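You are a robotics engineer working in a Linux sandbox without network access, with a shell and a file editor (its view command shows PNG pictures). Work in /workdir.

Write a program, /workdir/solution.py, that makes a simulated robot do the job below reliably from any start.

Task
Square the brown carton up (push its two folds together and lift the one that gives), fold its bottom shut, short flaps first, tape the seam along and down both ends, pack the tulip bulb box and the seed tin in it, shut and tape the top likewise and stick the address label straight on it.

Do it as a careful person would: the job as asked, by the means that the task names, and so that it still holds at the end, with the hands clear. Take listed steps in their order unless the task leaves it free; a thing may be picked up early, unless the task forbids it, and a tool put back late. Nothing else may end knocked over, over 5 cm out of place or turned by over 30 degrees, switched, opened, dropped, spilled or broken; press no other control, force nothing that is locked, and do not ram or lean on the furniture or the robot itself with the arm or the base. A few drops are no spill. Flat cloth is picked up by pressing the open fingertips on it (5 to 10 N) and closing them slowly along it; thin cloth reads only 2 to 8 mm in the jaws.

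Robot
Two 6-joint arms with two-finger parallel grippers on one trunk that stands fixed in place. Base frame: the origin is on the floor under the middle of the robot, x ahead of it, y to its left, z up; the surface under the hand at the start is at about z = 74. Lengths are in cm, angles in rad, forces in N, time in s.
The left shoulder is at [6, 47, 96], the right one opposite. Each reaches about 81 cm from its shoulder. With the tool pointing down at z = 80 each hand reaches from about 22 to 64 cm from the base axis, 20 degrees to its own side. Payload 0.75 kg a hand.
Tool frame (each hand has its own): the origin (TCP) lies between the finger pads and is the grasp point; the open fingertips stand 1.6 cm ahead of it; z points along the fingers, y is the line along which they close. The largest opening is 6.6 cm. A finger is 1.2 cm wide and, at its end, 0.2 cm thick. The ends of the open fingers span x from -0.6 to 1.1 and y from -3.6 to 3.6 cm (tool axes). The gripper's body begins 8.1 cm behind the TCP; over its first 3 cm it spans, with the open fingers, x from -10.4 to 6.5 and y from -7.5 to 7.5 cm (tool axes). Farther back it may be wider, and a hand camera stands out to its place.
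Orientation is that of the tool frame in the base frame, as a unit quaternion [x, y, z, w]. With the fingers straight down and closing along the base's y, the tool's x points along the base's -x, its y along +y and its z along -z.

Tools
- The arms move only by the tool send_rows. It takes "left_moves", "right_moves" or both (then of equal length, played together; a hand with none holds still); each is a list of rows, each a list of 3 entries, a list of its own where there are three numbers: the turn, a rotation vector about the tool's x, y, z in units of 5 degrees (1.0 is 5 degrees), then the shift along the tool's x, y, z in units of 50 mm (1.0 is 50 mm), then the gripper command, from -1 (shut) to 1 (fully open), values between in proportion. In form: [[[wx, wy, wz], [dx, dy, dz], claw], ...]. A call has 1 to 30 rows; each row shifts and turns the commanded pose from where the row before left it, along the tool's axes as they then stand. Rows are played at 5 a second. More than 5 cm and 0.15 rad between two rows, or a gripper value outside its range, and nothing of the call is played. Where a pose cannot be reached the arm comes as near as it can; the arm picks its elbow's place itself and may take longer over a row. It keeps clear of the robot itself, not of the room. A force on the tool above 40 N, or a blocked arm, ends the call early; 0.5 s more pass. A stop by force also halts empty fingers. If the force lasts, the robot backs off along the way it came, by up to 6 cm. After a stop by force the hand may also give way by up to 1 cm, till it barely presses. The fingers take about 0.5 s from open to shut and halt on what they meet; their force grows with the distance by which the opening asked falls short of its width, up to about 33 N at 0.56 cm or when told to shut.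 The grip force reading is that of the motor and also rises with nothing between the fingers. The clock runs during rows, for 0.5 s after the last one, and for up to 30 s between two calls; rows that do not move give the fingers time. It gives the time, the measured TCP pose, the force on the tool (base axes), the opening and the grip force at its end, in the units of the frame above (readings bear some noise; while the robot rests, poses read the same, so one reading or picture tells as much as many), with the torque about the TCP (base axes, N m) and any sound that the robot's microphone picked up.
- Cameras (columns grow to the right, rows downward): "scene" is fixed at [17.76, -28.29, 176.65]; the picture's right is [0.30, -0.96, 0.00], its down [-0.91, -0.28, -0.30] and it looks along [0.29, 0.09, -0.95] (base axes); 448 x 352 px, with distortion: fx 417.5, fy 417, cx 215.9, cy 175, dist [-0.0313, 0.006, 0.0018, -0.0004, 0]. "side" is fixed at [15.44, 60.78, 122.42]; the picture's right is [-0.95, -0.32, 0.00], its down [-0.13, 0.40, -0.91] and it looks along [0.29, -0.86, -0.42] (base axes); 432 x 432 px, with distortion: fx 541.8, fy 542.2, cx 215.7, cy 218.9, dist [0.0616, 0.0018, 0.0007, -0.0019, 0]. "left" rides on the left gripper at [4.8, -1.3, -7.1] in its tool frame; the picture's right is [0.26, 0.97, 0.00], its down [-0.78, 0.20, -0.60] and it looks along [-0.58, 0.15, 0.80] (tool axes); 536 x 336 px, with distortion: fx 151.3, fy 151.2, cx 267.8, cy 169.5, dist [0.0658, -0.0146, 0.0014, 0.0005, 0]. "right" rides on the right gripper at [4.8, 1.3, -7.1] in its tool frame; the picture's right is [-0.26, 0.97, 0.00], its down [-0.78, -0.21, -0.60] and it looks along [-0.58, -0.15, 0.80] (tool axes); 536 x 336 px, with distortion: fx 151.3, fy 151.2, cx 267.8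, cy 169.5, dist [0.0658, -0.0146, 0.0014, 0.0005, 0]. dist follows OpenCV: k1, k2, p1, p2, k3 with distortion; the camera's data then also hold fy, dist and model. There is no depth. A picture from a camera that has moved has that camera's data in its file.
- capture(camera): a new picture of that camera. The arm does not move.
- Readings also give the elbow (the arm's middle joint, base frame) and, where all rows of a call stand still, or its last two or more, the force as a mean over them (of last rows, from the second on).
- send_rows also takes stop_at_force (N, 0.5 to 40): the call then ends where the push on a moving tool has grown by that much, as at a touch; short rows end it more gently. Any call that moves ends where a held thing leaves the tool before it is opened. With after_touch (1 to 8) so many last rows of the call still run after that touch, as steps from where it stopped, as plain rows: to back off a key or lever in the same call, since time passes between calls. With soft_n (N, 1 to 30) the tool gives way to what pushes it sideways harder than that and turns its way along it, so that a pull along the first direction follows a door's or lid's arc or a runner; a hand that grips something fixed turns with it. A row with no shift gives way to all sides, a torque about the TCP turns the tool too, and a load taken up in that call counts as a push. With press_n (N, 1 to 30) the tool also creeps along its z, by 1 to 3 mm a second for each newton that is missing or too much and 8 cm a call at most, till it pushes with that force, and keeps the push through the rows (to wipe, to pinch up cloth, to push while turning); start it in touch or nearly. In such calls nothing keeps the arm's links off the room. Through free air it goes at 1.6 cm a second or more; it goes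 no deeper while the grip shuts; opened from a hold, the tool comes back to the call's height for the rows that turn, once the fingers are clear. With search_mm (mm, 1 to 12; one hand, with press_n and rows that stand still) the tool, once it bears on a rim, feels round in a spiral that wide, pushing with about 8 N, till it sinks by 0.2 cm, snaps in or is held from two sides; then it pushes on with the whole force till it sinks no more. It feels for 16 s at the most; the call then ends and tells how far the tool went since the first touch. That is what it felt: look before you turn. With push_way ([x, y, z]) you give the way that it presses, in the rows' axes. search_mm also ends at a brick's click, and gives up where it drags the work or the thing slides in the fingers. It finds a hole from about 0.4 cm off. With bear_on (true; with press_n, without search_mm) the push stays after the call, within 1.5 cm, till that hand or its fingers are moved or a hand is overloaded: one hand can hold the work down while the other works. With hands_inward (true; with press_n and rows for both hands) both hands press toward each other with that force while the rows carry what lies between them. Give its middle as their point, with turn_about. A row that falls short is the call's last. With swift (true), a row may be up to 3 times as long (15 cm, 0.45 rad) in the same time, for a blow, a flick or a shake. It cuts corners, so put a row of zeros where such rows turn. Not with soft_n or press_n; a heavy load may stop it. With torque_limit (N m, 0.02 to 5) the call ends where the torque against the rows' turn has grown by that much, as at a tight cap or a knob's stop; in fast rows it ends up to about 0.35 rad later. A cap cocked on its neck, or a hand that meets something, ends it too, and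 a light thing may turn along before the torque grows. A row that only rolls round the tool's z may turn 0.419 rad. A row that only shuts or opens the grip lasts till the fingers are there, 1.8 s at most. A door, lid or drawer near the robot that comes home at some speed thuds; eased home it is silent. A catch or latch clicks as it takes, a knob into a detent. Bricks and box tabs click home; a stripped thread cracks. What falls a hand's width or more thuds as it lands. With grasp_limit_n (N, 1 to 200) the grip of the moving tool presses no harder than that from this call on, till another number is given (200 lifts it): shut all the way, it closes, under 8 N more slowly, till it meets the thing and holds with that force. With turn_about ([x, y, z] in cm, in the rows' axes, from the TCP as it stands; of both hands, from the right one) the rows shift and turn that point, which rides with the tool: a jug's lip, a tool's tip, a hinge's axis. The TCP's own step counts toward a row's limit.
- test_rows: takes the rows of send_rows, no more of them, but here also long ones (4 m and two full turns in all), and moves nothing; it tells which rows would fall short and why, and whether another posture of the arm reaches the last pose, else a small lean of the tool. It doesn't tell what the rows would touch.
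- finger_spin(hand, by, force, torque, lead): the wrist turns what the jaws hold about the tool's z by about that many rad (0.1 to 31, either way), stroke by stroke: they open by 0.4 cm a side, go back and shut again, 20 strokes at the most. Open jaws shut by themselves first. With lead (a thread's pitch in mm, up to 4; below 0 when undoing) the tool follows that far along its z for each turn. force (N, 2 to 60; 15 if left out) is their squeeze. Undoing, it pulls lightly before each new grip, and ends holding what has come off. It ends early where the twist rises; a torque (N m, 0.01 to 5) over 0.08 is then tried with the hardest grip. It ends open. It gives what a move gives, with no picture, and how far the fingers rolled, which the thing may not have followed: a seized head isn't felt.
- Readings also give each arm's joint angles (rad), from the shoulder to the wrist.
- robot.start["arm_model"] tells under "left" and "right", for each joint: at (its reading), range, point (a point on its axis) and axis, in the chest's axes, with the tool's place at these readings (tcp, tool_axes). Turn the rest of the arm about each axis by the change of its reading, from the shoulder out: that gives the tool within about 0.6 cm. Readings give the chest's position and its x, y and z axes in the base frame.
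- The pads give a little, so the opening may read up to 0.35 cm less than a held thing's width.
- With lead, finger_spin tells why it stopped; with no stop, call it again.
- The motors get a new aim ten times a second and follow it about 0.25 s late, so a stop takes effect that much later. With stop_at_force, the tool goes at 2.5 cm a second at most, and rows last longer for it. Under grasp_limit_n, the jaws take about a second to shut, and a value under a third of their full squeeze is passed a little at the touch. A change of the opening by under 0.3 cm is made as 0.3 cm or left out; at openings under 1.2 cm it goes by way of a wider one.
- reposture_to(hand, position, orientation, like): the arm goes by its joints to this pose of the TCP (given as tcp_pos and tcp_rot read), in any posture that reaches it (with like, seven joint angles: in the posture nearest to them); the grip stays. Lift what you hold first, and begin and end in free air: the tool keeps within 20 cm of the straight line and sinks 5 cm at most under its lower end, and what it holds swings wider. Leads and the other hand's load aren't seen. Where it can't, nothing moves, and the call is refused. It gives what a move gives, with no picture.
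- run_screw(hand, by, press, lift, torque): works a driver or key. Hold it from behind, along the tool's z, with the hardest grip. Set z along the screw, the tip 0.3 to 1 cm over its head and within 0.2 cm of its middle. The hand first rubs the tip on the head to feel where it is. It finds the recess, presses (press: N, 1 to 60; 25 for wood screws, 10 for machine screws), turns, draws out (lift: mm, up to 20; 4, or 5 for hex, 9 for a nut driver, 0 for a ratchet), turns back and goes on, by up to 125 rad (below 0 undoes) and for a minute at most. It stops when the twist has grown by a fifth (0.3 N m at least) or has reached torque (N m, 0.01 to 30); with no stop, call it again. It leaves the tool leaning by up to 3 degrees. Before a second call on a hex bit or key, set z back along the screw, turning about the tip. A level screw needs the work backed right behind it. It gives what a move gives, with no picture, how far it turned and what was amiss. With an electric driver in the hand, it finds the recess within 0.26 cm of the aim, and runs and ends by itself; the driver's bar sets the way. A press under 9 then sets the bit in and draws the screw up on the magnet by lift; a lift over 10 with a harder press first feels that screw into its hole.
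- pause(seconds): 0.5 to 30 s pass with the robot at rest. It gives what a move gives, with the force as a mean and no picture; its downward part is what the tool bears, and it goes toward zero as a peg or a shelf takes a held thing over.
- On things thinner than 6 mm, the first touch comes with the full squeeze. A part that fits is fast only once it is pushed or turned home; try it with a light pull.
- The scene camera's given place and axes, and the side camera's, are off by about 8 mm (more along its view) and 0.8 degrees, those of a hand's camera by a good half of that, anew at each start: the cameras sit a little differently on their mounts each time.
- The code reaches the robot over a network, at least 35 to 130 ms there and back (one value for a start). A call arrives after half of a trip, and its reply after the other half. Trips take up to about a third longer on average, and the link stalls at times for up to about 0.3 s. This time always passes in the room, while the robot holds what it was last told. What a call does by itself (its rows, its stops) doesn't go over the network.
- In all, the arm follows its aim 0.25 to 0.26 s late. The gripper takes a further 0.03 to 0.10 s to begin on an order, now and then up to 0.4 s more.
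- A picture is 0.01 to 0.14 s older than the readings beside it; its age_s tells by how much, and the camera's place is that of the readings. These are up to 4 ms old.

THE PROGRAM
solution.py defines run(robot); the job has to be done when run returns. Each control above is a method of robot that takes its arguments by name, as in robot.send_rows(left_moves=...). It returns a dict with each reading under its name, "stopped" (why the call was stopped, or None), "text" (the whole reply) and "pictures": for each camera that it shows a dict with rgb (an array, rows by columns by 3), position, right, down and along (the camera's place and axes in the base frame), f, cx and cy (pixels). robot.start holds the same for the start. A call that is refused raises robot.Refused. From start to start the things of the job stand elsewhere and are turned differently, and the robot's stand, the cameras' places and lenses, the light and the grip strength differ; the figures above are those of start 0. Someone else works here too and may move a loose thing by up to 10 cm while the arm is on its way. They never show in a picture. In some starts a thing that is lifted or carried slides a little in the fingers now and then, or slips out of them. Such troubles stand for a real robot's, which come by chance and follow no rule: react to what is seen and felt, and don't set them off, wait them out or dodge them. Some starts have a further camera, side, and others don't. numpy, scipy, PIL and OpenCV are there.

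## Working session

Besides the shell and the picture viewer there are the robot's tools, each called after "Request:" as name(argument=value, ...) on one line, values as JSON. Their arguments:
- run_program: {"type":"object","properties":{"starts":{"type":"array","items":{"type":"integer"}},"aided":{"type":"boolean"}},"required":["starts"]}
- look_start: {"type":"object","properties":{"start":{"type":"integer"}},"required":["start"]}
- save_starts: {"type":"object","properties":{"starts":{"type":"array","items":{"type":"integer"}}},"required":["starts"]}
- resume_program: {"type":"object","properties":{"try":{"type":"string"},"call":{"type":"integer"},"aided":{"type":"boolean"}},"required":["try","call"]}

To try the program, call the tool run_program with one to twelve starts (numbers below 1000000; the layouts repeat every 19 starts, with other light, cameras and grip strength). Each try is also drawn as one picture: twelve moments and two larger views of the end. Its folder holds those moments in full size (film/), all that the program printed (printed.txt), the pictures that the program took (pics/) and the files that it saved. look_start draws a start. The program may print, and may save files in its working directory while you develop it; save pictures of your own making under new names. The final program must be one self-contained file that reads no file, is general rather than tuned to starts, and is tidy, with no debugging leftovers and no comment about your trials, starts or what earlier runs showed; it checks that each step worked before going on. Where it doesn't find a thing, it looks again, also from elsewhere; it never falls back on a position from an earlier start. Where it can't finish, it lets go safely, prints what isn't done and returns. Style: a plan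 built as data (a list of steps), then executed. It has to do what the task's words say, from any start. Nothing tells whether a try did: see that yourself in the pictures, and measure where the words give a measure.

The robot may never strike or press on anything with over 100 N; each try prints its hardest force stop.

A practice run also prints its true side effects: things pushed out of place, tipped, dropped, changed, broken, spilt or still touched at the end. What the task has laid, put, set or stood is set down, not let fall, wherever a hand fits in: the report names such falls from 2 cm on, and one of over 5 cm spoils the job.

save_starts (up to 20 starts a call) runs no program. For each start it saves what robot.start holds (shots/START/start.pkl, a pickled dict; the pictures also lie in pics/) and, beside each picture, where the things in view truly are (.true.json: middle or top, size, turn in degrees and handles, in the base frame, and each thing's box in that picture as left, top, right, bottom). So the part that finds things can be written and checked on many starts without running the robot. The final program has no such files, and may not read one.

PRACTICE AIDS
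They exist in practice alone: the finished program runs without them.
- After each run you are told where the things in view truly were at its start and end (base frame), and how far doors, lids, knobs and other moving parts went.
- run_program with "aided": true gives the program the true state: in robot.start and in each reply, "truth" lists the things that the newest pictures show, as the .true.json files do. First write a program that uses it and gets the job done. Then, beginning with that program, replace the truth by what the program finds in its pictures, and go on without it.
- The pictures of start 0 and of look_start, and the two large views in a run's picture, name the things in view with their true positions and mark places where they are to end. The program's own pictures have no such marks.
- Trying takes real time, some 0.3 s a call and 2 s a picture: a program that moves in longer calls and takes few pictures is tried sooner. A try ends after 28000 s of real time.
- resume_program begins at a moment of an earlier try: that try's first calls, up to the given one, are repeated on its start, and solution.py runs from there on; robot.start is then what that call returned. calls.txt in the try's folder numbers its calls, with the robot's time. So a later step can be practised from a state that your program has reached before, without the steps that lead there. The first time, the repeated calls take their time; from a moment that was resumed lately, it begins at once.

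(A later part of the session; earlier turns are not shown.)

```bash
cd /workdir && wc -l src/* && ls | head -80 && cat e.py && cat mk.py
```

```text
  214 src/10_geometry.py
  248 src/20_rig.py
  253 src/30_camera.py
   91 src/35_fit.py
   97 src/40_things.py
  152 src/45_job.py
  173 src/55_square.py
  137 src/60_close.py
  144 src/65_tape.py
  150 src/70_pack.py
   72 src/75_label.py
  207 src/80_plan.py
  233 src/85_steps.py
 2171 total
a1.py
a2.py
a3.py
a4.py
a5.py
body.py
core.py
dev.py
dev_old.py
e.py
e1.py
e2.py
e3.py
e_close.py
e_flaps.py
e_label0.py
e_long.py
e_spread.py
e_spread2.py
e_square.py
e_stand.py
e_tape0.py
e_tape1.py
e_tape2.py
e_tape3.py
ed.py
fv.py
g.pkl
guns.json
h.pkl
lay.py
lay2.py
lay3.py
lay4.py
lg.sh
lib0.py
ma.sh
mk.py
mock.py
mock2.py
pics
reg.py
runs
shots
solution.py
src
start0
sv.py
t1.py
t10.py
t11.py
t12.py
t13.py
t14.py
t15.py
t16.py
t2.py
t3.py
t4.py
t5.py
t6.py
t7.py
t8.py
t9.py
tools_m.py
v
vt.py
TRACE={'tube','box','gun','label'}
def run(robot):
    go(robot)
# mk.py EXP [N... | RUN:CK] : build solution.py from src/*.py + dev.py + EXP; dry-run it
import sys,glob,base64,subprocess,os
s=''.join(open(f).read() for f in sorted(glob.glob('src/[0-8]*.py')))+open('dev.py').read(); a=sys.argv[2:]
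if a and ':' in a[0]:
    r,c=a[0].split(':'); d=(glob.glob(f'runs/{r}') or glob.glob(f'runs/{int(r):03d}_*'))[0]
    s+=f"SAVED={base64.b64encode(open(f'{d}/ck_{c}.bin','rb').read())!r}\n"
    print(os.path.basename(d),[l for l in open(d+'/log.txt') if f'== {c} ' in l][-1:]); a=[str(int(d.split('start')[-1])%19)]
open('solution.py','w').write(s+open(sys.argv[1]).read())
if a: subprocess.run(['python3','mock2.py',*a])
```

```bash
cd /workdir && cat src/65_tape* && cat src/85_steps*
```

```text
# ---------------------------------------------------------------- taping

def take_gun(job):
    """Pinch the handle from above, lift it so that the gun swings down in the pinch, and show it to the cameras."""
    rig, gun, hanging = job.rig, job.gun, held_pose(*HELD)

    def hand(s, z, pitch=90, az=0):
        return Pose(gun.at(1 + s, 0, 1 + z), aim(gun.yaw + az, pitch))

    def way(az):
        return [hand(0, 20), hand(0, 0), hand(2, 14, 85, 0.3 * az), hand(6, 24, 65, az), hand(8, 28, 35, az),
                hand(9, 32, 8, az), *[with_gun(hanging, job.box, *stage) for stage in ((26, 10, -30, -4), (18, 3, -10, -6))]]

    outward = azimuth(gun.p - SHOULDER["right"])
    path = best_way(rig.right, (way(wrap(outward + off - gun.yaw)) for off in (45, 55, 35, 70)))
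    rig.right.grip = 1
    rig.fly(right=path)
    rig.move(right=hand(0, 3))
    rig.settle("right")
    rig.move(right=path[1], step=1)
    rig.jaws(rows=5, limit=200, right=-1)
    if not 1.8 < rig.right.width < 2.8:
        raise Trouble("the fingers missed the tape gun's handle")
    rig.move(right=path[2:6], step=2.5, push={"right": 2 * Z})
    rig.right.push = 0 * Z
    job.hold_gun(hanging)
    rig.move(right=path[6:], step=2.5, hold=2)
    job.find_gun_in_hand()


def gun_over(box, s, z, lean, t=0):
    """The gun's pose with the roller's middle at a point over the seam; it leans back by lean."""
    R = box.R @ turn(Y, -lean) @ np.column_stack([-Z, -X, Y])
    return Pose(box.at(s, t, z) - R @ ROLLER, R)


def with_gun(held, box, *stage):
    gun = gun_over(box, *stage)
    R = gun.R @ held.R.T
    return Pose(gun.p - R @ held.p, R)


class Strip:
    """Lays one strip: up the left end, along the seam, down the right end. Each 2 cm that stick are heard to rip."""

    WALL, TOP = LONG + CARD / 2 + ROLLER_RADIUS, CARD / 2 + ROLLER_RADIUS
    APPROACH = (20, 7, -30, -5), (8, 6, -15, -8), (-12, 5, -8, -8), (-15.5, 3, -5, -6)

    def __init__(self, job):
        self.job, self.rig, self.box, self.side = job, job.rig, job.box, 0.0

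    def hand(self, *stage):
        return with_gun(self.job.held, self.box, *stage)

    @property
    def roller(self):
        pose = self.rig.right.pose
        return self.box.local(pose.p + pose.R @ self.rig.right.lever)

    def roll(self, s, z, lean, along=0, down=0, step=0.7, **options):
        """Move the roller, keeping it over the seam and pushing with these forces; give the number of rips."""
        self.rig.heard = ""
        self.rig.move(right=self.hand(s, z, lean, self.side), step=step, push={"right": self.box.way(along, 0, -down)}, **options)
        self.side = np.clip(self.side - 0.6 * self.roller[1], -2, 2)
        self.job.trace("roller")
        return self.rig.heard.count("rip")

    def start(self):
        self.rig.move(step=2.5, right=[self.hand(*stage) for stage in (*self.APPROACH, (-15.5, -2, 0, -2), (-15, -5, 0))])
        self.rig.settle("right", within=0.2)
        self.roll(-self.WALL - 0.5, -5, -3)
        for force in (3.8, 4.8, 5.8):
            rips = self.roll(2 - self.WALL, -5, -3, force, hold=2)
            expect(self.roller[0] < 5 - self.WALL, "the carton gave way to the roller")
            if rips:
                break
        rips += sum(self.roll(2 - self.WALL, z, -3, force) for z in (-3.5, -1.5))
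        rips += self.roll(0.6 - self.WALL, -0.3, -3, 1.5)
        expect(rips > 1, "the tape did not stick to the left end")
        for s in (0.6 - self.WALL, -9.3):
            self.roll(s, self.TOP + 0.3, -3, 0.5)

    def run_along(self):
        force = 6.5
        rips = self.roll(-9, self.TOP, -3, 0.5, force, hold=1)
        shift_hold(self.rig, "left", beside_seam(self.box), 12, grip=-1)
        for s in np.linspace(-6, 8.4, 6):
            more = self.roll(s, self.TOP, np.interp(s, (-9, -4, 8.5), (-3, -8, -38)), 0, force)
            rips, force = rips + more, force if more else min(force + 2, 11)
        expect(rips > 4, "the tape did not stick to the seam")
        self.roll(self.WALL + 1.5, self.TOP, -60)

    def finish(self):
        self.roll(self.WALL + 1.7, -3.2, -80, step=1)
        force, rips = 5, 0
        for z in np.arange(-3.2, -6.5, -0.5):
            rips += self.roll(self.WALL, z, -84, -force)
            force = force if rips else min(force + 1, 8)
            if self.roller[2] < (-4.3 if rips > 1 else -4.9):
                break
        expect(rips > 0, "the tape did not stick to the right end")
        for lean in (-50, -42, -35, -28, -20):
            self.roll(self.WALL, -6, lean, -4, step=1.5)
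            if "snap" in self.rig.heard:
                break
        expect("snap" in self.rig.heard, "the blade did not cut the tape")
        self.rig.move(right=self.hand(self.WALL + 6, -3, lean), step=1.5, push={"right": 0 * Z})

    def withdraw(self):
        """Take the gun off the carton from wherever it is."""
        stages = [stage for stage in self.APPROACH[::-1] if stage[0] > min(self.roller[0], 20) - 7]
        self.rig.move(right=[self.hand(*stage) for stage in stages], step=2, push={"right": 0 * Z})


def return_gun(job):
    """Stand the gun on its nose and lower the handle till it lies as it lay."""
    rig, gun = job.rig, job.places["gun"]
    slant = deg(np.arctan2(job.held.R[0, 0], job.held.R[2, 0]))
    reach = (NOSE - job.held.R[:, 0] @ (PINCH * Z - job.held.p)) * X

    def hand(dip, pitch, az, up=0):
        pinch = gun.at(NOSE) + (up + 0.8 * sin(dip)) * Z - aim(gun.yaw + az, dip - 90) @ reach
        R = aim(gun.yaw + az, pitch)
        return Pose(pinch - PINCH * R[:, 2], R)

    def way(pitch, az):
        return [*[hand(55, 55 - slant, az, up) for up in (10, 2)],
                *[hand(dip, np.interp(dip, (0, 55), (pitch, 55 - slant)), np.interp(dip, (0, 30), (0.3 * az, az)))
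                  for dip in range(55, -1, -11)]]

    Strip(job).withdraw()
    path = best_way(rig.right, (way(pitch, az) for az in (0, 15, 30) for pitch in (70, 52, 90)), onward=True)
    rig.move(right=path[:2], step=2.5)
    rig.settle("right", within=0.3)
    job.trace("gun")
    rig.right.lever = rig.right.heft = np.zeros(3)
    rig.move(right=path[2:], step=1.5)
    job.trace("gun")
    rig.jaws(rows=4, right=0.6)
    job.held = None
    rig.move(right=shifted(rig.right.target, 14 * Z))
    rig.park("right")


# ---------------------------------------------------------------- the steps and their checks

def calibrate(job):
    job.rig.park()
    views = job.eyes.survey("left") + job.eyes.survey("right")
    expect(len(views) > 5, "the hand cameras did not make out the table")
    misfit = job.eyes.calibrate(views)
    job.trace("misfit", misfit)
    for hand in HANDS:
        expect(sum(view[0] == hand and m < 60 for view, m in zip(views, misfit)) > 3, f"the {hand} views disagree")


def take_stock(job):
    job.find_label()
    job.find_table()
    job.find_gun()
    job.find_lying_carton()
    for item in (TULIPS, TIN):
        job.find_item(item)
    job.places = {"gun": job.gun, "flat": lying_place(job),
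                  "bottom": standing_place(job, ON_FLAPS, standing_needs(ON_FLAPS), 67.5, 12),
                  "packing": standing_place(job, ON_BOTTOM, standing_needs(ON_BOTTOM)[:1], 59, 24),
                  "top": standing_place(job, ON_BOTTOM, standing_needs(ON_BOTTOM), 66.5, 12)}
    job.trace("places")


def clear_way(job, item):
    room = working_room(job)
    if item_strain(job, item, job.find_item(item), room) > 0.1:
        move_item(job, item, waiting_place(job, item, room))
        expect(item_strain(job, item, job.find_item(item), room) < 1, f"the {item.name} is still in the way")


def place_carton(job):
    def off():
        return max(norm(job.flat.at(s) - goal.at(s)) for s in (0, FLAT))

    def good():
        return off() < 1.5 or off() < 4 and lying_strain(job, job.flat) < lying_strain(job, goal) + 1 + 2 * job.attempt

    goal = job.places["flat"]
    job.find_lying_carton()
    if not good():
        slide_carton(job, goal)
        job.find_lying_carton()
        expect(good(), "the flat carton did not come along")


def open_carton(job):
    job.find_lying_carton()
    if job.angle < 12:
        place_carton(job)
        crack_carton(job, 66, (92, 88), 13 + 2 * job.attempt)
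        job.find_lying_carton()
    expect(job.angle >= 12, "the fold did not give")


def square_carton(job):
    job.find_lying_carton()
    overbend_carton(job, best_shift(job, job.flat, lying_needs()[-1], pinch_needs(85))[1])
    job.find_lying_carton()
    expect(72 < job.angle < 105, "the carton is not square")


def raise_carton(job):
    job.find_lying_carton()
    goal, top = job.places["bottom"], top_wall(job.flat, job.angle)

    def dislike(way):
        leeway = job.rig.right.posture(to_near_flap(top, *way) + standing_up(top, goal, *way))[0]
        return needs[way].strain(job, job.flat) + way[0] / 10 + abs(way[1]) / 50 + shortfall(20 * (leeway - 0.1))

    needs = pinch_needs(job.angle)
    job.trace("pinch", min(needs, key=dislike))
    stand_carton(job, goal, *min(needs, key=dislike))
    job.find_box(job.box, OPEN)


def fold_short_flaps(job):
    job.find_box(job.box, OPEN)
    crease_short_flaps(job)
    job.rig.park()
    job.find_box(job.box, CREASED)


def fold_long_flaps(job):
    pin_short_flaps(job)
    job.trace("box")
    fold_far_flap(job)
    job.trace("box")
    fold_near_flap(job)
    job.trace("box")
    hand_over_flaps(job)
    job.holding = True
    job.rig.park("right")
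    job.find_box(job.box, SHUT, lookouts=())


def fetch_gun(job):
    job.find_box(job.box, SHUT, lookouts=())
    job.find_gun()
    take_gun(job)


def tape_seam(job):
    rig, strip = job.rig, Strip(job)
    strip.start()
    strip.run_along()
    strip.finish()
    rig.move(left=[shifted(rig.left.target, by) for by in (3 * Z, job.box.way(-10, 8, 14))], push={"left": 0 * Z})
    job.holding = False
    rig.park("left")


def put_gun_back(job):
    return_gun(job)
    job.find_gun()
    home = job.places["gun"]
    expect(norm(job.gun.at(9) - home.at(9)) < 4.5 and abs(wrap(job.gun.yaw - home.yaw)) < 25, "the tape gun is out of place")
    job.find_box(job.box, SHUT)


def turn_carton(job):
    turn_over(job)
    job.find_box(job.box, OPEN)


def pack_item(job, item):
    job.find_box(job.box, OPEN)
    job.find_item(item)
    pack(job, item)


def bring_carton(job, goal):
    shift_carton(job, goal)
    job.find_box(goal, job.flaps)
    expect(norm(goal.p - job.box.p) < 2 and abs(goal.yaw - job.box.yaw) < 6, "the carton did not come along")


def place_for_closing(job):
    job.find_box(job.box, OPEN)
    bring_carton(job, job.places["top"])


def clear_feeder(job):
    job.find_label()
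    goal = labelling_place(job)
    job.trace("az", goal.p - job.box.p)
    if norm(goal.p - job.box.p) > 0:
        bring_carton(job, goal)


def label_carton(job):
    job.find_label()
    grips = label_grips(job)
    take_label(job, *min(grips, key=lambda grip: label_strain(job.box, *grips[grip])))
    job.trace("az", job.label_grip)
    stick_label(job)


Step = namedtuple("Step", "what action details tries back", defaults=((), 1, 0))  # back: steps to repeat before a new try

PLAN = [
    Step("calibrate the arms", calibrate, tries=2),
    Step("find the things", take_stock, tries=2),
    Step("stand the tulip bulb box out of the way", clear_way, (TULIPS,), 4),
    Step("stand the seed tin out of the way", clear_way, (TIN,), 4),
    Step("slide the flat carton to where there is room", place_carton, tries=3),
    Step("push the folds together and lift one", open_carton, tries=4),
    Step("square the carton up", square_carton, tries=2),
    Step("stand the carton bottom up", raise_carton),
    Step("fold the bottom's short flaps", fold_short_flaps),
    Step("fold the bottom's long flaps", fold_long_flaps),
    Step("take the tape gun", fetch_gun, tries=4),
    Step("tape the bottom", tape_seam, tries=2, back=1),
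    Step("put the tape gun back", put_gun_back),
    Step("turn the carton over", turn_carton),
    Step("pack the tulip bulb box", pack_item, (TULIPS,), 3),
    Step("pack the seed tin", pack_item, (TIN,), 3),
    Step("slide the carton to where both arms reach it", place_for_closing, tries=3),
    Step("fold the top's short flaps", fold_short_flaps),
    Step("fold the top's long flaps", fold_long_flaps),
    Step("take the tape gun again", fetch_gun, tries=4),
    Step("tape the top", tape_seam, tries=2, back=1),
    Step("put the tape gun back again", put_gun_back),
    Step("make room at the label feeder", clear_feeder, tries=2),
    Step("stick the label on", label_carton),
]


def let_go(job, hands):
    """Stop pushing, lay the gun down, open the fingers and take the hands clear; tell whether that worked."""
    rig = job.rig
    for _ in range(3):
        try:
            if job.held and rig.right.width > 1.5:
                return_gun(job)
            job.held, rig.right.lever, rig.right.heft = None, np.zeros(3), np.zeros(3)
            rig.stay(*hands, rows=3, push=dict.fromkeys(hands, 0 * Z), grip=dict.fromkeys(hands, 1))
            rig.park(*hands)
            return True
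        except Trouble as trouble:
            print(f"Trouble with letting go: {trouble}")
    return False


def carry_out(job, plan, done=0):
    """Work through the plan; give the number of steps done."""
    failures = [0] * len(plan)
    while done < len(plan):
        step, job.attempt = plan[done], failures[done]
        job.trace("step", done)
        try:
            step.action(job, *step.details)
            done += 1
        except Trouble as trouble:
            print(f"Trouble with '{step.what}': {trouble}")
            failures[done] += 1
            if not let_go(job, HANDS[job.holding:]) or failures[done] == step.tries:
                let_go(job, HANDS)
                break
            done -= step.back
    return done


def run(robot):
    done = carry_out(Job(robot), PLAN)
    if done < len(PLAN):
        print("Not done:", "; ".join(step.what for step in PLAN[done:]))
    else:
        print("The carton is packed, taped and labelled.")
```

```bash
cd /workdir && cat dev.py && cat lg.sh ma.sh && time python3 mk.py e.py 0 4 | tail -20
```

```text
# ---------------- development harness (not part of the final program)
import warnings; warnings.simplefilter("ignore")
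import os,pickle,base64,zlib,time,traceback,io
np.set_printoptions(suppress=True,precision=2,linewidth=200)
_print=print
MOCK=bool(os.environ.get('MOCK')); TRACE=set(); LOG=[]
def log(*a,end='\n'): LOG.append(' '.join(map(str,a))+end); MOCK and _print(*a,end=end)
def flush():
    if not MOCK: open('log.txt','w').write(''.join(LOG))
class Proxy:
    def __init__(s,robot,n=0): s.r=robot; s.n=n; s.start=robot.start; s.Refused=robot.Refused; s.truth={}; s.all={}; s.t=0; s.pics=0; s.note(robot.start)
    def note(s,r):
        if isinstance(r.get('truth'),list) and r['truth']: s.truth={t['name']:t for t in r['truth']}; s.all.update(s.truth)
        if 'left_tcp_pos' in r: s.last=r; s.t=r.get('t',0)
    def __getattr__(s,k):
        if k.startswith('__') or k=='r': raise AttributeError(k)
        def f(**kw):
            s.n+=1; r=getattr(s.r,k)(**kw); s.note(r); s.pics+=k=='capture'
            ex=[l[:200] for l in r.get('text','').split('\n') if l.strip() and 'stops so far' not in l and not l.startswith(('t:','left_','right_','left joints','right joints','chest ','truth','picture'))] if k!='capture' else []
            if ex and not MOCK: log('  [',s.n,ex,']') if 'heard' not in ex[0] or len(ex)>1 else log(ex[0][7:].upper(),end=' ')
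            return r
        return f
    def __getstate__(s): return {'n':s.n,'all':s.all,'last':{k:v for k,v in s.last.items() if k!='pictures'}}
Eyes.__getstate__=lambda s:{**s.__dict__,'latest':{}}
class _P(pickle.Pickler):
    def persistent_id(s,o):
        if isinstance(o,type) and globals().get(o.__name__) is o and o.__module__==__name__: return o.__name__
class _U(pickle.Unpickler):
    def persistent_load(s,n): return globals()[n]
def ck(job,name):
    if not MOCK: f=io.BytesIO(); _P(f).dump(job); open(f'ck_{name}.bin','wb').write(zlib.compress(f.getvalue()))
    log(f'== {name} call {job.rig.robot.n} t {job.rig.robot.t:.0f}'); flush()
def restore(robot):
    job=_U(io.BytesIO(zlib.decompress(base64.b64decode(SAVED)))).load(); old=job.rig.robot.__dict__
    if MOCK: robot.load(old['last'],old['all'],{h:a.sent for h,a in job.rig.arms.items()})
    job.rig.robot=Proxy(robot,old['n']); job.rig.robot.all={**old['all'],**job.rig.robot.all}; job.rig.robot.last=old['last']; job.rig.heard=''; job.__dict__.setdefault('holding',False); job.places.setdefault('gun',job.gun); [a.__dict__.setdefault('unsure',False) for a in job.rig.arms.values()]; return job
def show(job,*hands,tag=''):
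    for h in hands:
        a=job.rig.arms[h]; p,t=a.pose,a.target
        log(f' {tag}{h[0]} tip',tip_of(t).round(1),'err',(tip_of(p)-tip_of(t)).round(2),deg(rotvec(p.R@t.R.T)).round(1),'F',a.force.round(0),'w',a.width)
def tbox(T):
    T={k[13:]:v for k,v in T.items() if k.startswith('brown carton')}
    ax=lambda **S:unit(sum(s*vec(*T[n.replace('_',' ')]['axis']) for n,s in S.items() if n.replace('_',' ') in T))
    a=ax(left_wall=-1,right_wall=-1,back_wall=-1)
    e=ax(front_bottom_flap=-1,back_bottom_flap=1,front_top_flap=1,back_top_flap=-1)
    u=ax(left_bottom_flap=1,right_bottom_flap=-1,left_top_flap=-1,right_top_flap=1)
    c=np.mean([vec(*T[n]['centre'])+d for n,d in (('left wall',10.68*e),('right wall',-10.68*e),('back wall',-7.68*u),('',7.68*u)) if n in T],0)
    e=unit(e-a*(a@e)); return c,np.column_stack([e,a,np.cross(e,a)]),deg(np.arccos(e@u))
def describe(T):
    s=' '.join(f"{n[13:].replace(' wall','W').replace(' bottom flap','B').replace(' top flap','T')}={t['now']:.0f}" for n,t in sorted(T.items()) if "now" in t and (abs(t["now"])>2.5 or "wall" in n) and n[13:] not in ("back wall","right wall"))
    try: c,R,th=tbox(T); s+=f" c={c.round(1)} yaw={wrap(azimuth(R[:,0])+90,180)-90:.0f} ez={R[2,0]:.2f} a={R[:,1].round(2)}"
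    except Exception: pass
    return s
def state(job,*cams,tag=''):
    r=job.rig.robot; T={}
    for c in cams or ('scene',): r.truth={}; r.capture(camera=c); T.update(r.truth)
    r.truth=T; log('   ',tag,describe(T)); return T
def gun_pose(job,cam='right'):
    r=job.rig.robot
    if cam: r.capture(camera=cam)
    g=r.all['red tape gun']; P=job.rig.right.pose; h=vec(*g['handles'][0]); d=vec(*g['centre'])-h
    w=unit(np.cross(d,P.R[:,1])); u=turn(w,-deg(np.arctan2(1.8,9.35)))@unit(d); G=np.column_stack([u,np.cross(w,u),w]); return Pose(P.R.T@(h-P.p),P.R.T@G)
pl=lambda p:f"({p.p[0]:.1f},{p.p[1]:.1f},{p.yaw:.0f})"
def report(job,name,place,extras,match,picture):
    r=job.rig.robot; T=r.truth; s=f"   see {name} {pl(place) if place else ''} {np.round(extras,1) if len(extras) else ''} m={match:.2f} #{r.n}"
    try:
        if name=='held': h=gun_pose(job,None); s+=f" true {deg(np.arctan2(h.R[0,0],h.R[2,0])):.1f} {(h.R.T@h.p).round(1)} roller err {(held_pose(*extras).p+held_pose(*extras).R@ROLLER-h.p-h.R@ROLLER).round(1)}"
        elif 'carton' in name:
            s+=' | '+describe(T); w=T['brown carton']
            if name[0]=='l': s+=f" front err {(place.at(LONG)-w['centre'])[:2].round(1)} {wrap(place.yaw-w['yaw'],90):.1f}"
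            else: l=place.local(vec(*w['centre'])); s+=f" wall {l.round(1)} {wrap(place.yaw-w['yaw'],180):.1f}"
        else:
            t=T[{'label':'address label','tape gun':'red tape gun'}.get(name,name)]; c=t['handles'][0] if name=='tape gun' else t['centre']
            s+=f" err {(place.p-c)[:2].round(1)} {wrap(place.yaw-t['yaw'],90):.0f}"
    except Exception as e: pass
    log(s)
Job.report=report
def trace(job,k,*a):
    arm=job.rig.right; box=job.box; r=job.rig.robot
    if k=='step':
        if a[0]>FIRST: ck(job,str(a[0])); globals()['FIRST']=a[0]
        log('##',a[0],PLAN[a[0]].what)
        if MOCK: r.r.step=a[0]
        return
    if k=='places': log('   places',{n:pl(p) for n,p in job.places.items()},'from',pl(job.flat),'leaflet',[(pl(b.place),b.half.round()) for b in job.leaflet[:1]]); return
    if k in('misfit','floor','az','pinch'): log('  ',k,*[np.round(x,1 if k!='misfit' else 0) for x in a]); return
    if MOCK: return
    if k=='hands': show(job,*HANDS); return
    aided=bool(r.all) and k in TRACE
    if k=='roller':
        f=lambda P:box.local(P.p+P.R@arm.lever).round(1); s=''
        if aided: h=gun_pose(job); P=arm.pose; G=box.R.T@P.R@h.R; s=f"true {box.local(P.p+P.R@(h.p+h.R@ROLLER)).round(1)} lean {deg(np.arctan2(G[0,0],-G[2,0])):.0f}"
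        log('  ',f(arm.target),f(arm.pose),(box.R.T@arm.force).round(),arm.width,s)
        if 'slide' in TRACE:
            L=job.rig.left; r.truth={}; r.capture(camera='scene'); T=r.truth; s=''
            try: c,R,th=tbox(T); s=f"box {box.local(c).round(1)} yaw {wrap(azimuth(R[:,0])-box.yaw,180):.0f} ez {R[2,0]:.2f} "+' '.join(f"{n[13]}{n.split()[-2][0].upper()}{t['now']:.0f}" for n,t in sorted(T.items()) if 'flap' in n and 'now' in t)
            except Exception: pass
            log('        L',box.local(tip_of(L.pose)).round(1),(box.R.T@L.force).round(),s)
            job.rolls=getattr(job,'rolls',0)+1
            if job.rolls==globals().get('ROLLS'): raise KeyError('enough')
        return
    if k=='item': show(job,'left')
    if not aided: return
    if k in('box','tube'): show(job,*HANDS); state(job,'scene')
    if k=='label': r.capture(camera='scene'); l=r.all['address label']; log('   label',box.local(vec(*l['centre'])).round(1),round(wrap(l['yaw']+90-box.yaw)),l['tilt'],l['foot_top_z'])
    if k=='item': r.capture(camera='left'); t=r.all[a[0].name]; log('    item',t['centre'],t['yaw'],t['tilt'],box and box.local(vec(*t['centre'])).round(1))
    if k=='gun': r.capture(camera='right'); g=r.all['red tape gun']; log('  gun',g['handles'][0],g['yaw'],g['tilt'],g['foot_top_z']); show(job,'right')
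Job.trace=trace

def go(robot,first=0,last=99,job=None):
    global print
    job=job or (restore(robot) if 'SAVED' in globals() else Job(Proxy(robot))); globals()['JOB']=job
    if MOCK: robot.job=job
    def print(*a): log(*a); MOCK or _print(*a)
    try:
        globals()['FIRST']=first
        n=carry_out(job,PLAN[:last],first)
        if n<len(PLAN[:last]): print('GAVE UP at',n)
        else: ck(job,str(n))
    except Exception as e:
        if MOCK: raise
        print('CRASH',repr(e)[:200]); log(traceback.format_exc())
    flush(); return job
#!/bin/bash
# lg.sh RUNDIR first [last] : log of steps first..last
awk -v a="$2" -v b="${3:-99}" '/## [0-9]+ /{match($0,/## [0-9]+/); n=substr($0,RSTART+3,RLENGTH-3)+0} n>=a&&n<=b' runs/$1*/log.txt | sed 's/brown carton//; s/  */ /g; s/; the commanded pose.*//' | awk '$0!=p{print}{p=$0}' | cut -c1-${W:-190}
#!/bin/bash
export OMP_NUM_THREADS=1 OPENBLAS_NUM_THREADS=1
python3 mock2.py 0 1 2 3 4 5 6 7 8 9 > /tmp/m1.txt 2>&1 &
python3 mock2.py 10 11 12 13 14 15 16 17 18 > /tmp/m2.txt 2>&1; wait; cat /tmp/m1.txt /tmp/m2.txt | sed "s/'//g; s/leaflet \[.*\]))\]//; s/calls //; s/rows //"
0 calls 427 rows 3135 16s {'7.stand_carton r stand': 0.5}
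4 calls 399 rows 2926 16s {'7.stand_carton r stand': 0.5, '13.go r gun': 0.4}
real	0m32.859s
user	0m32.773s
sys	0m0.184s
```

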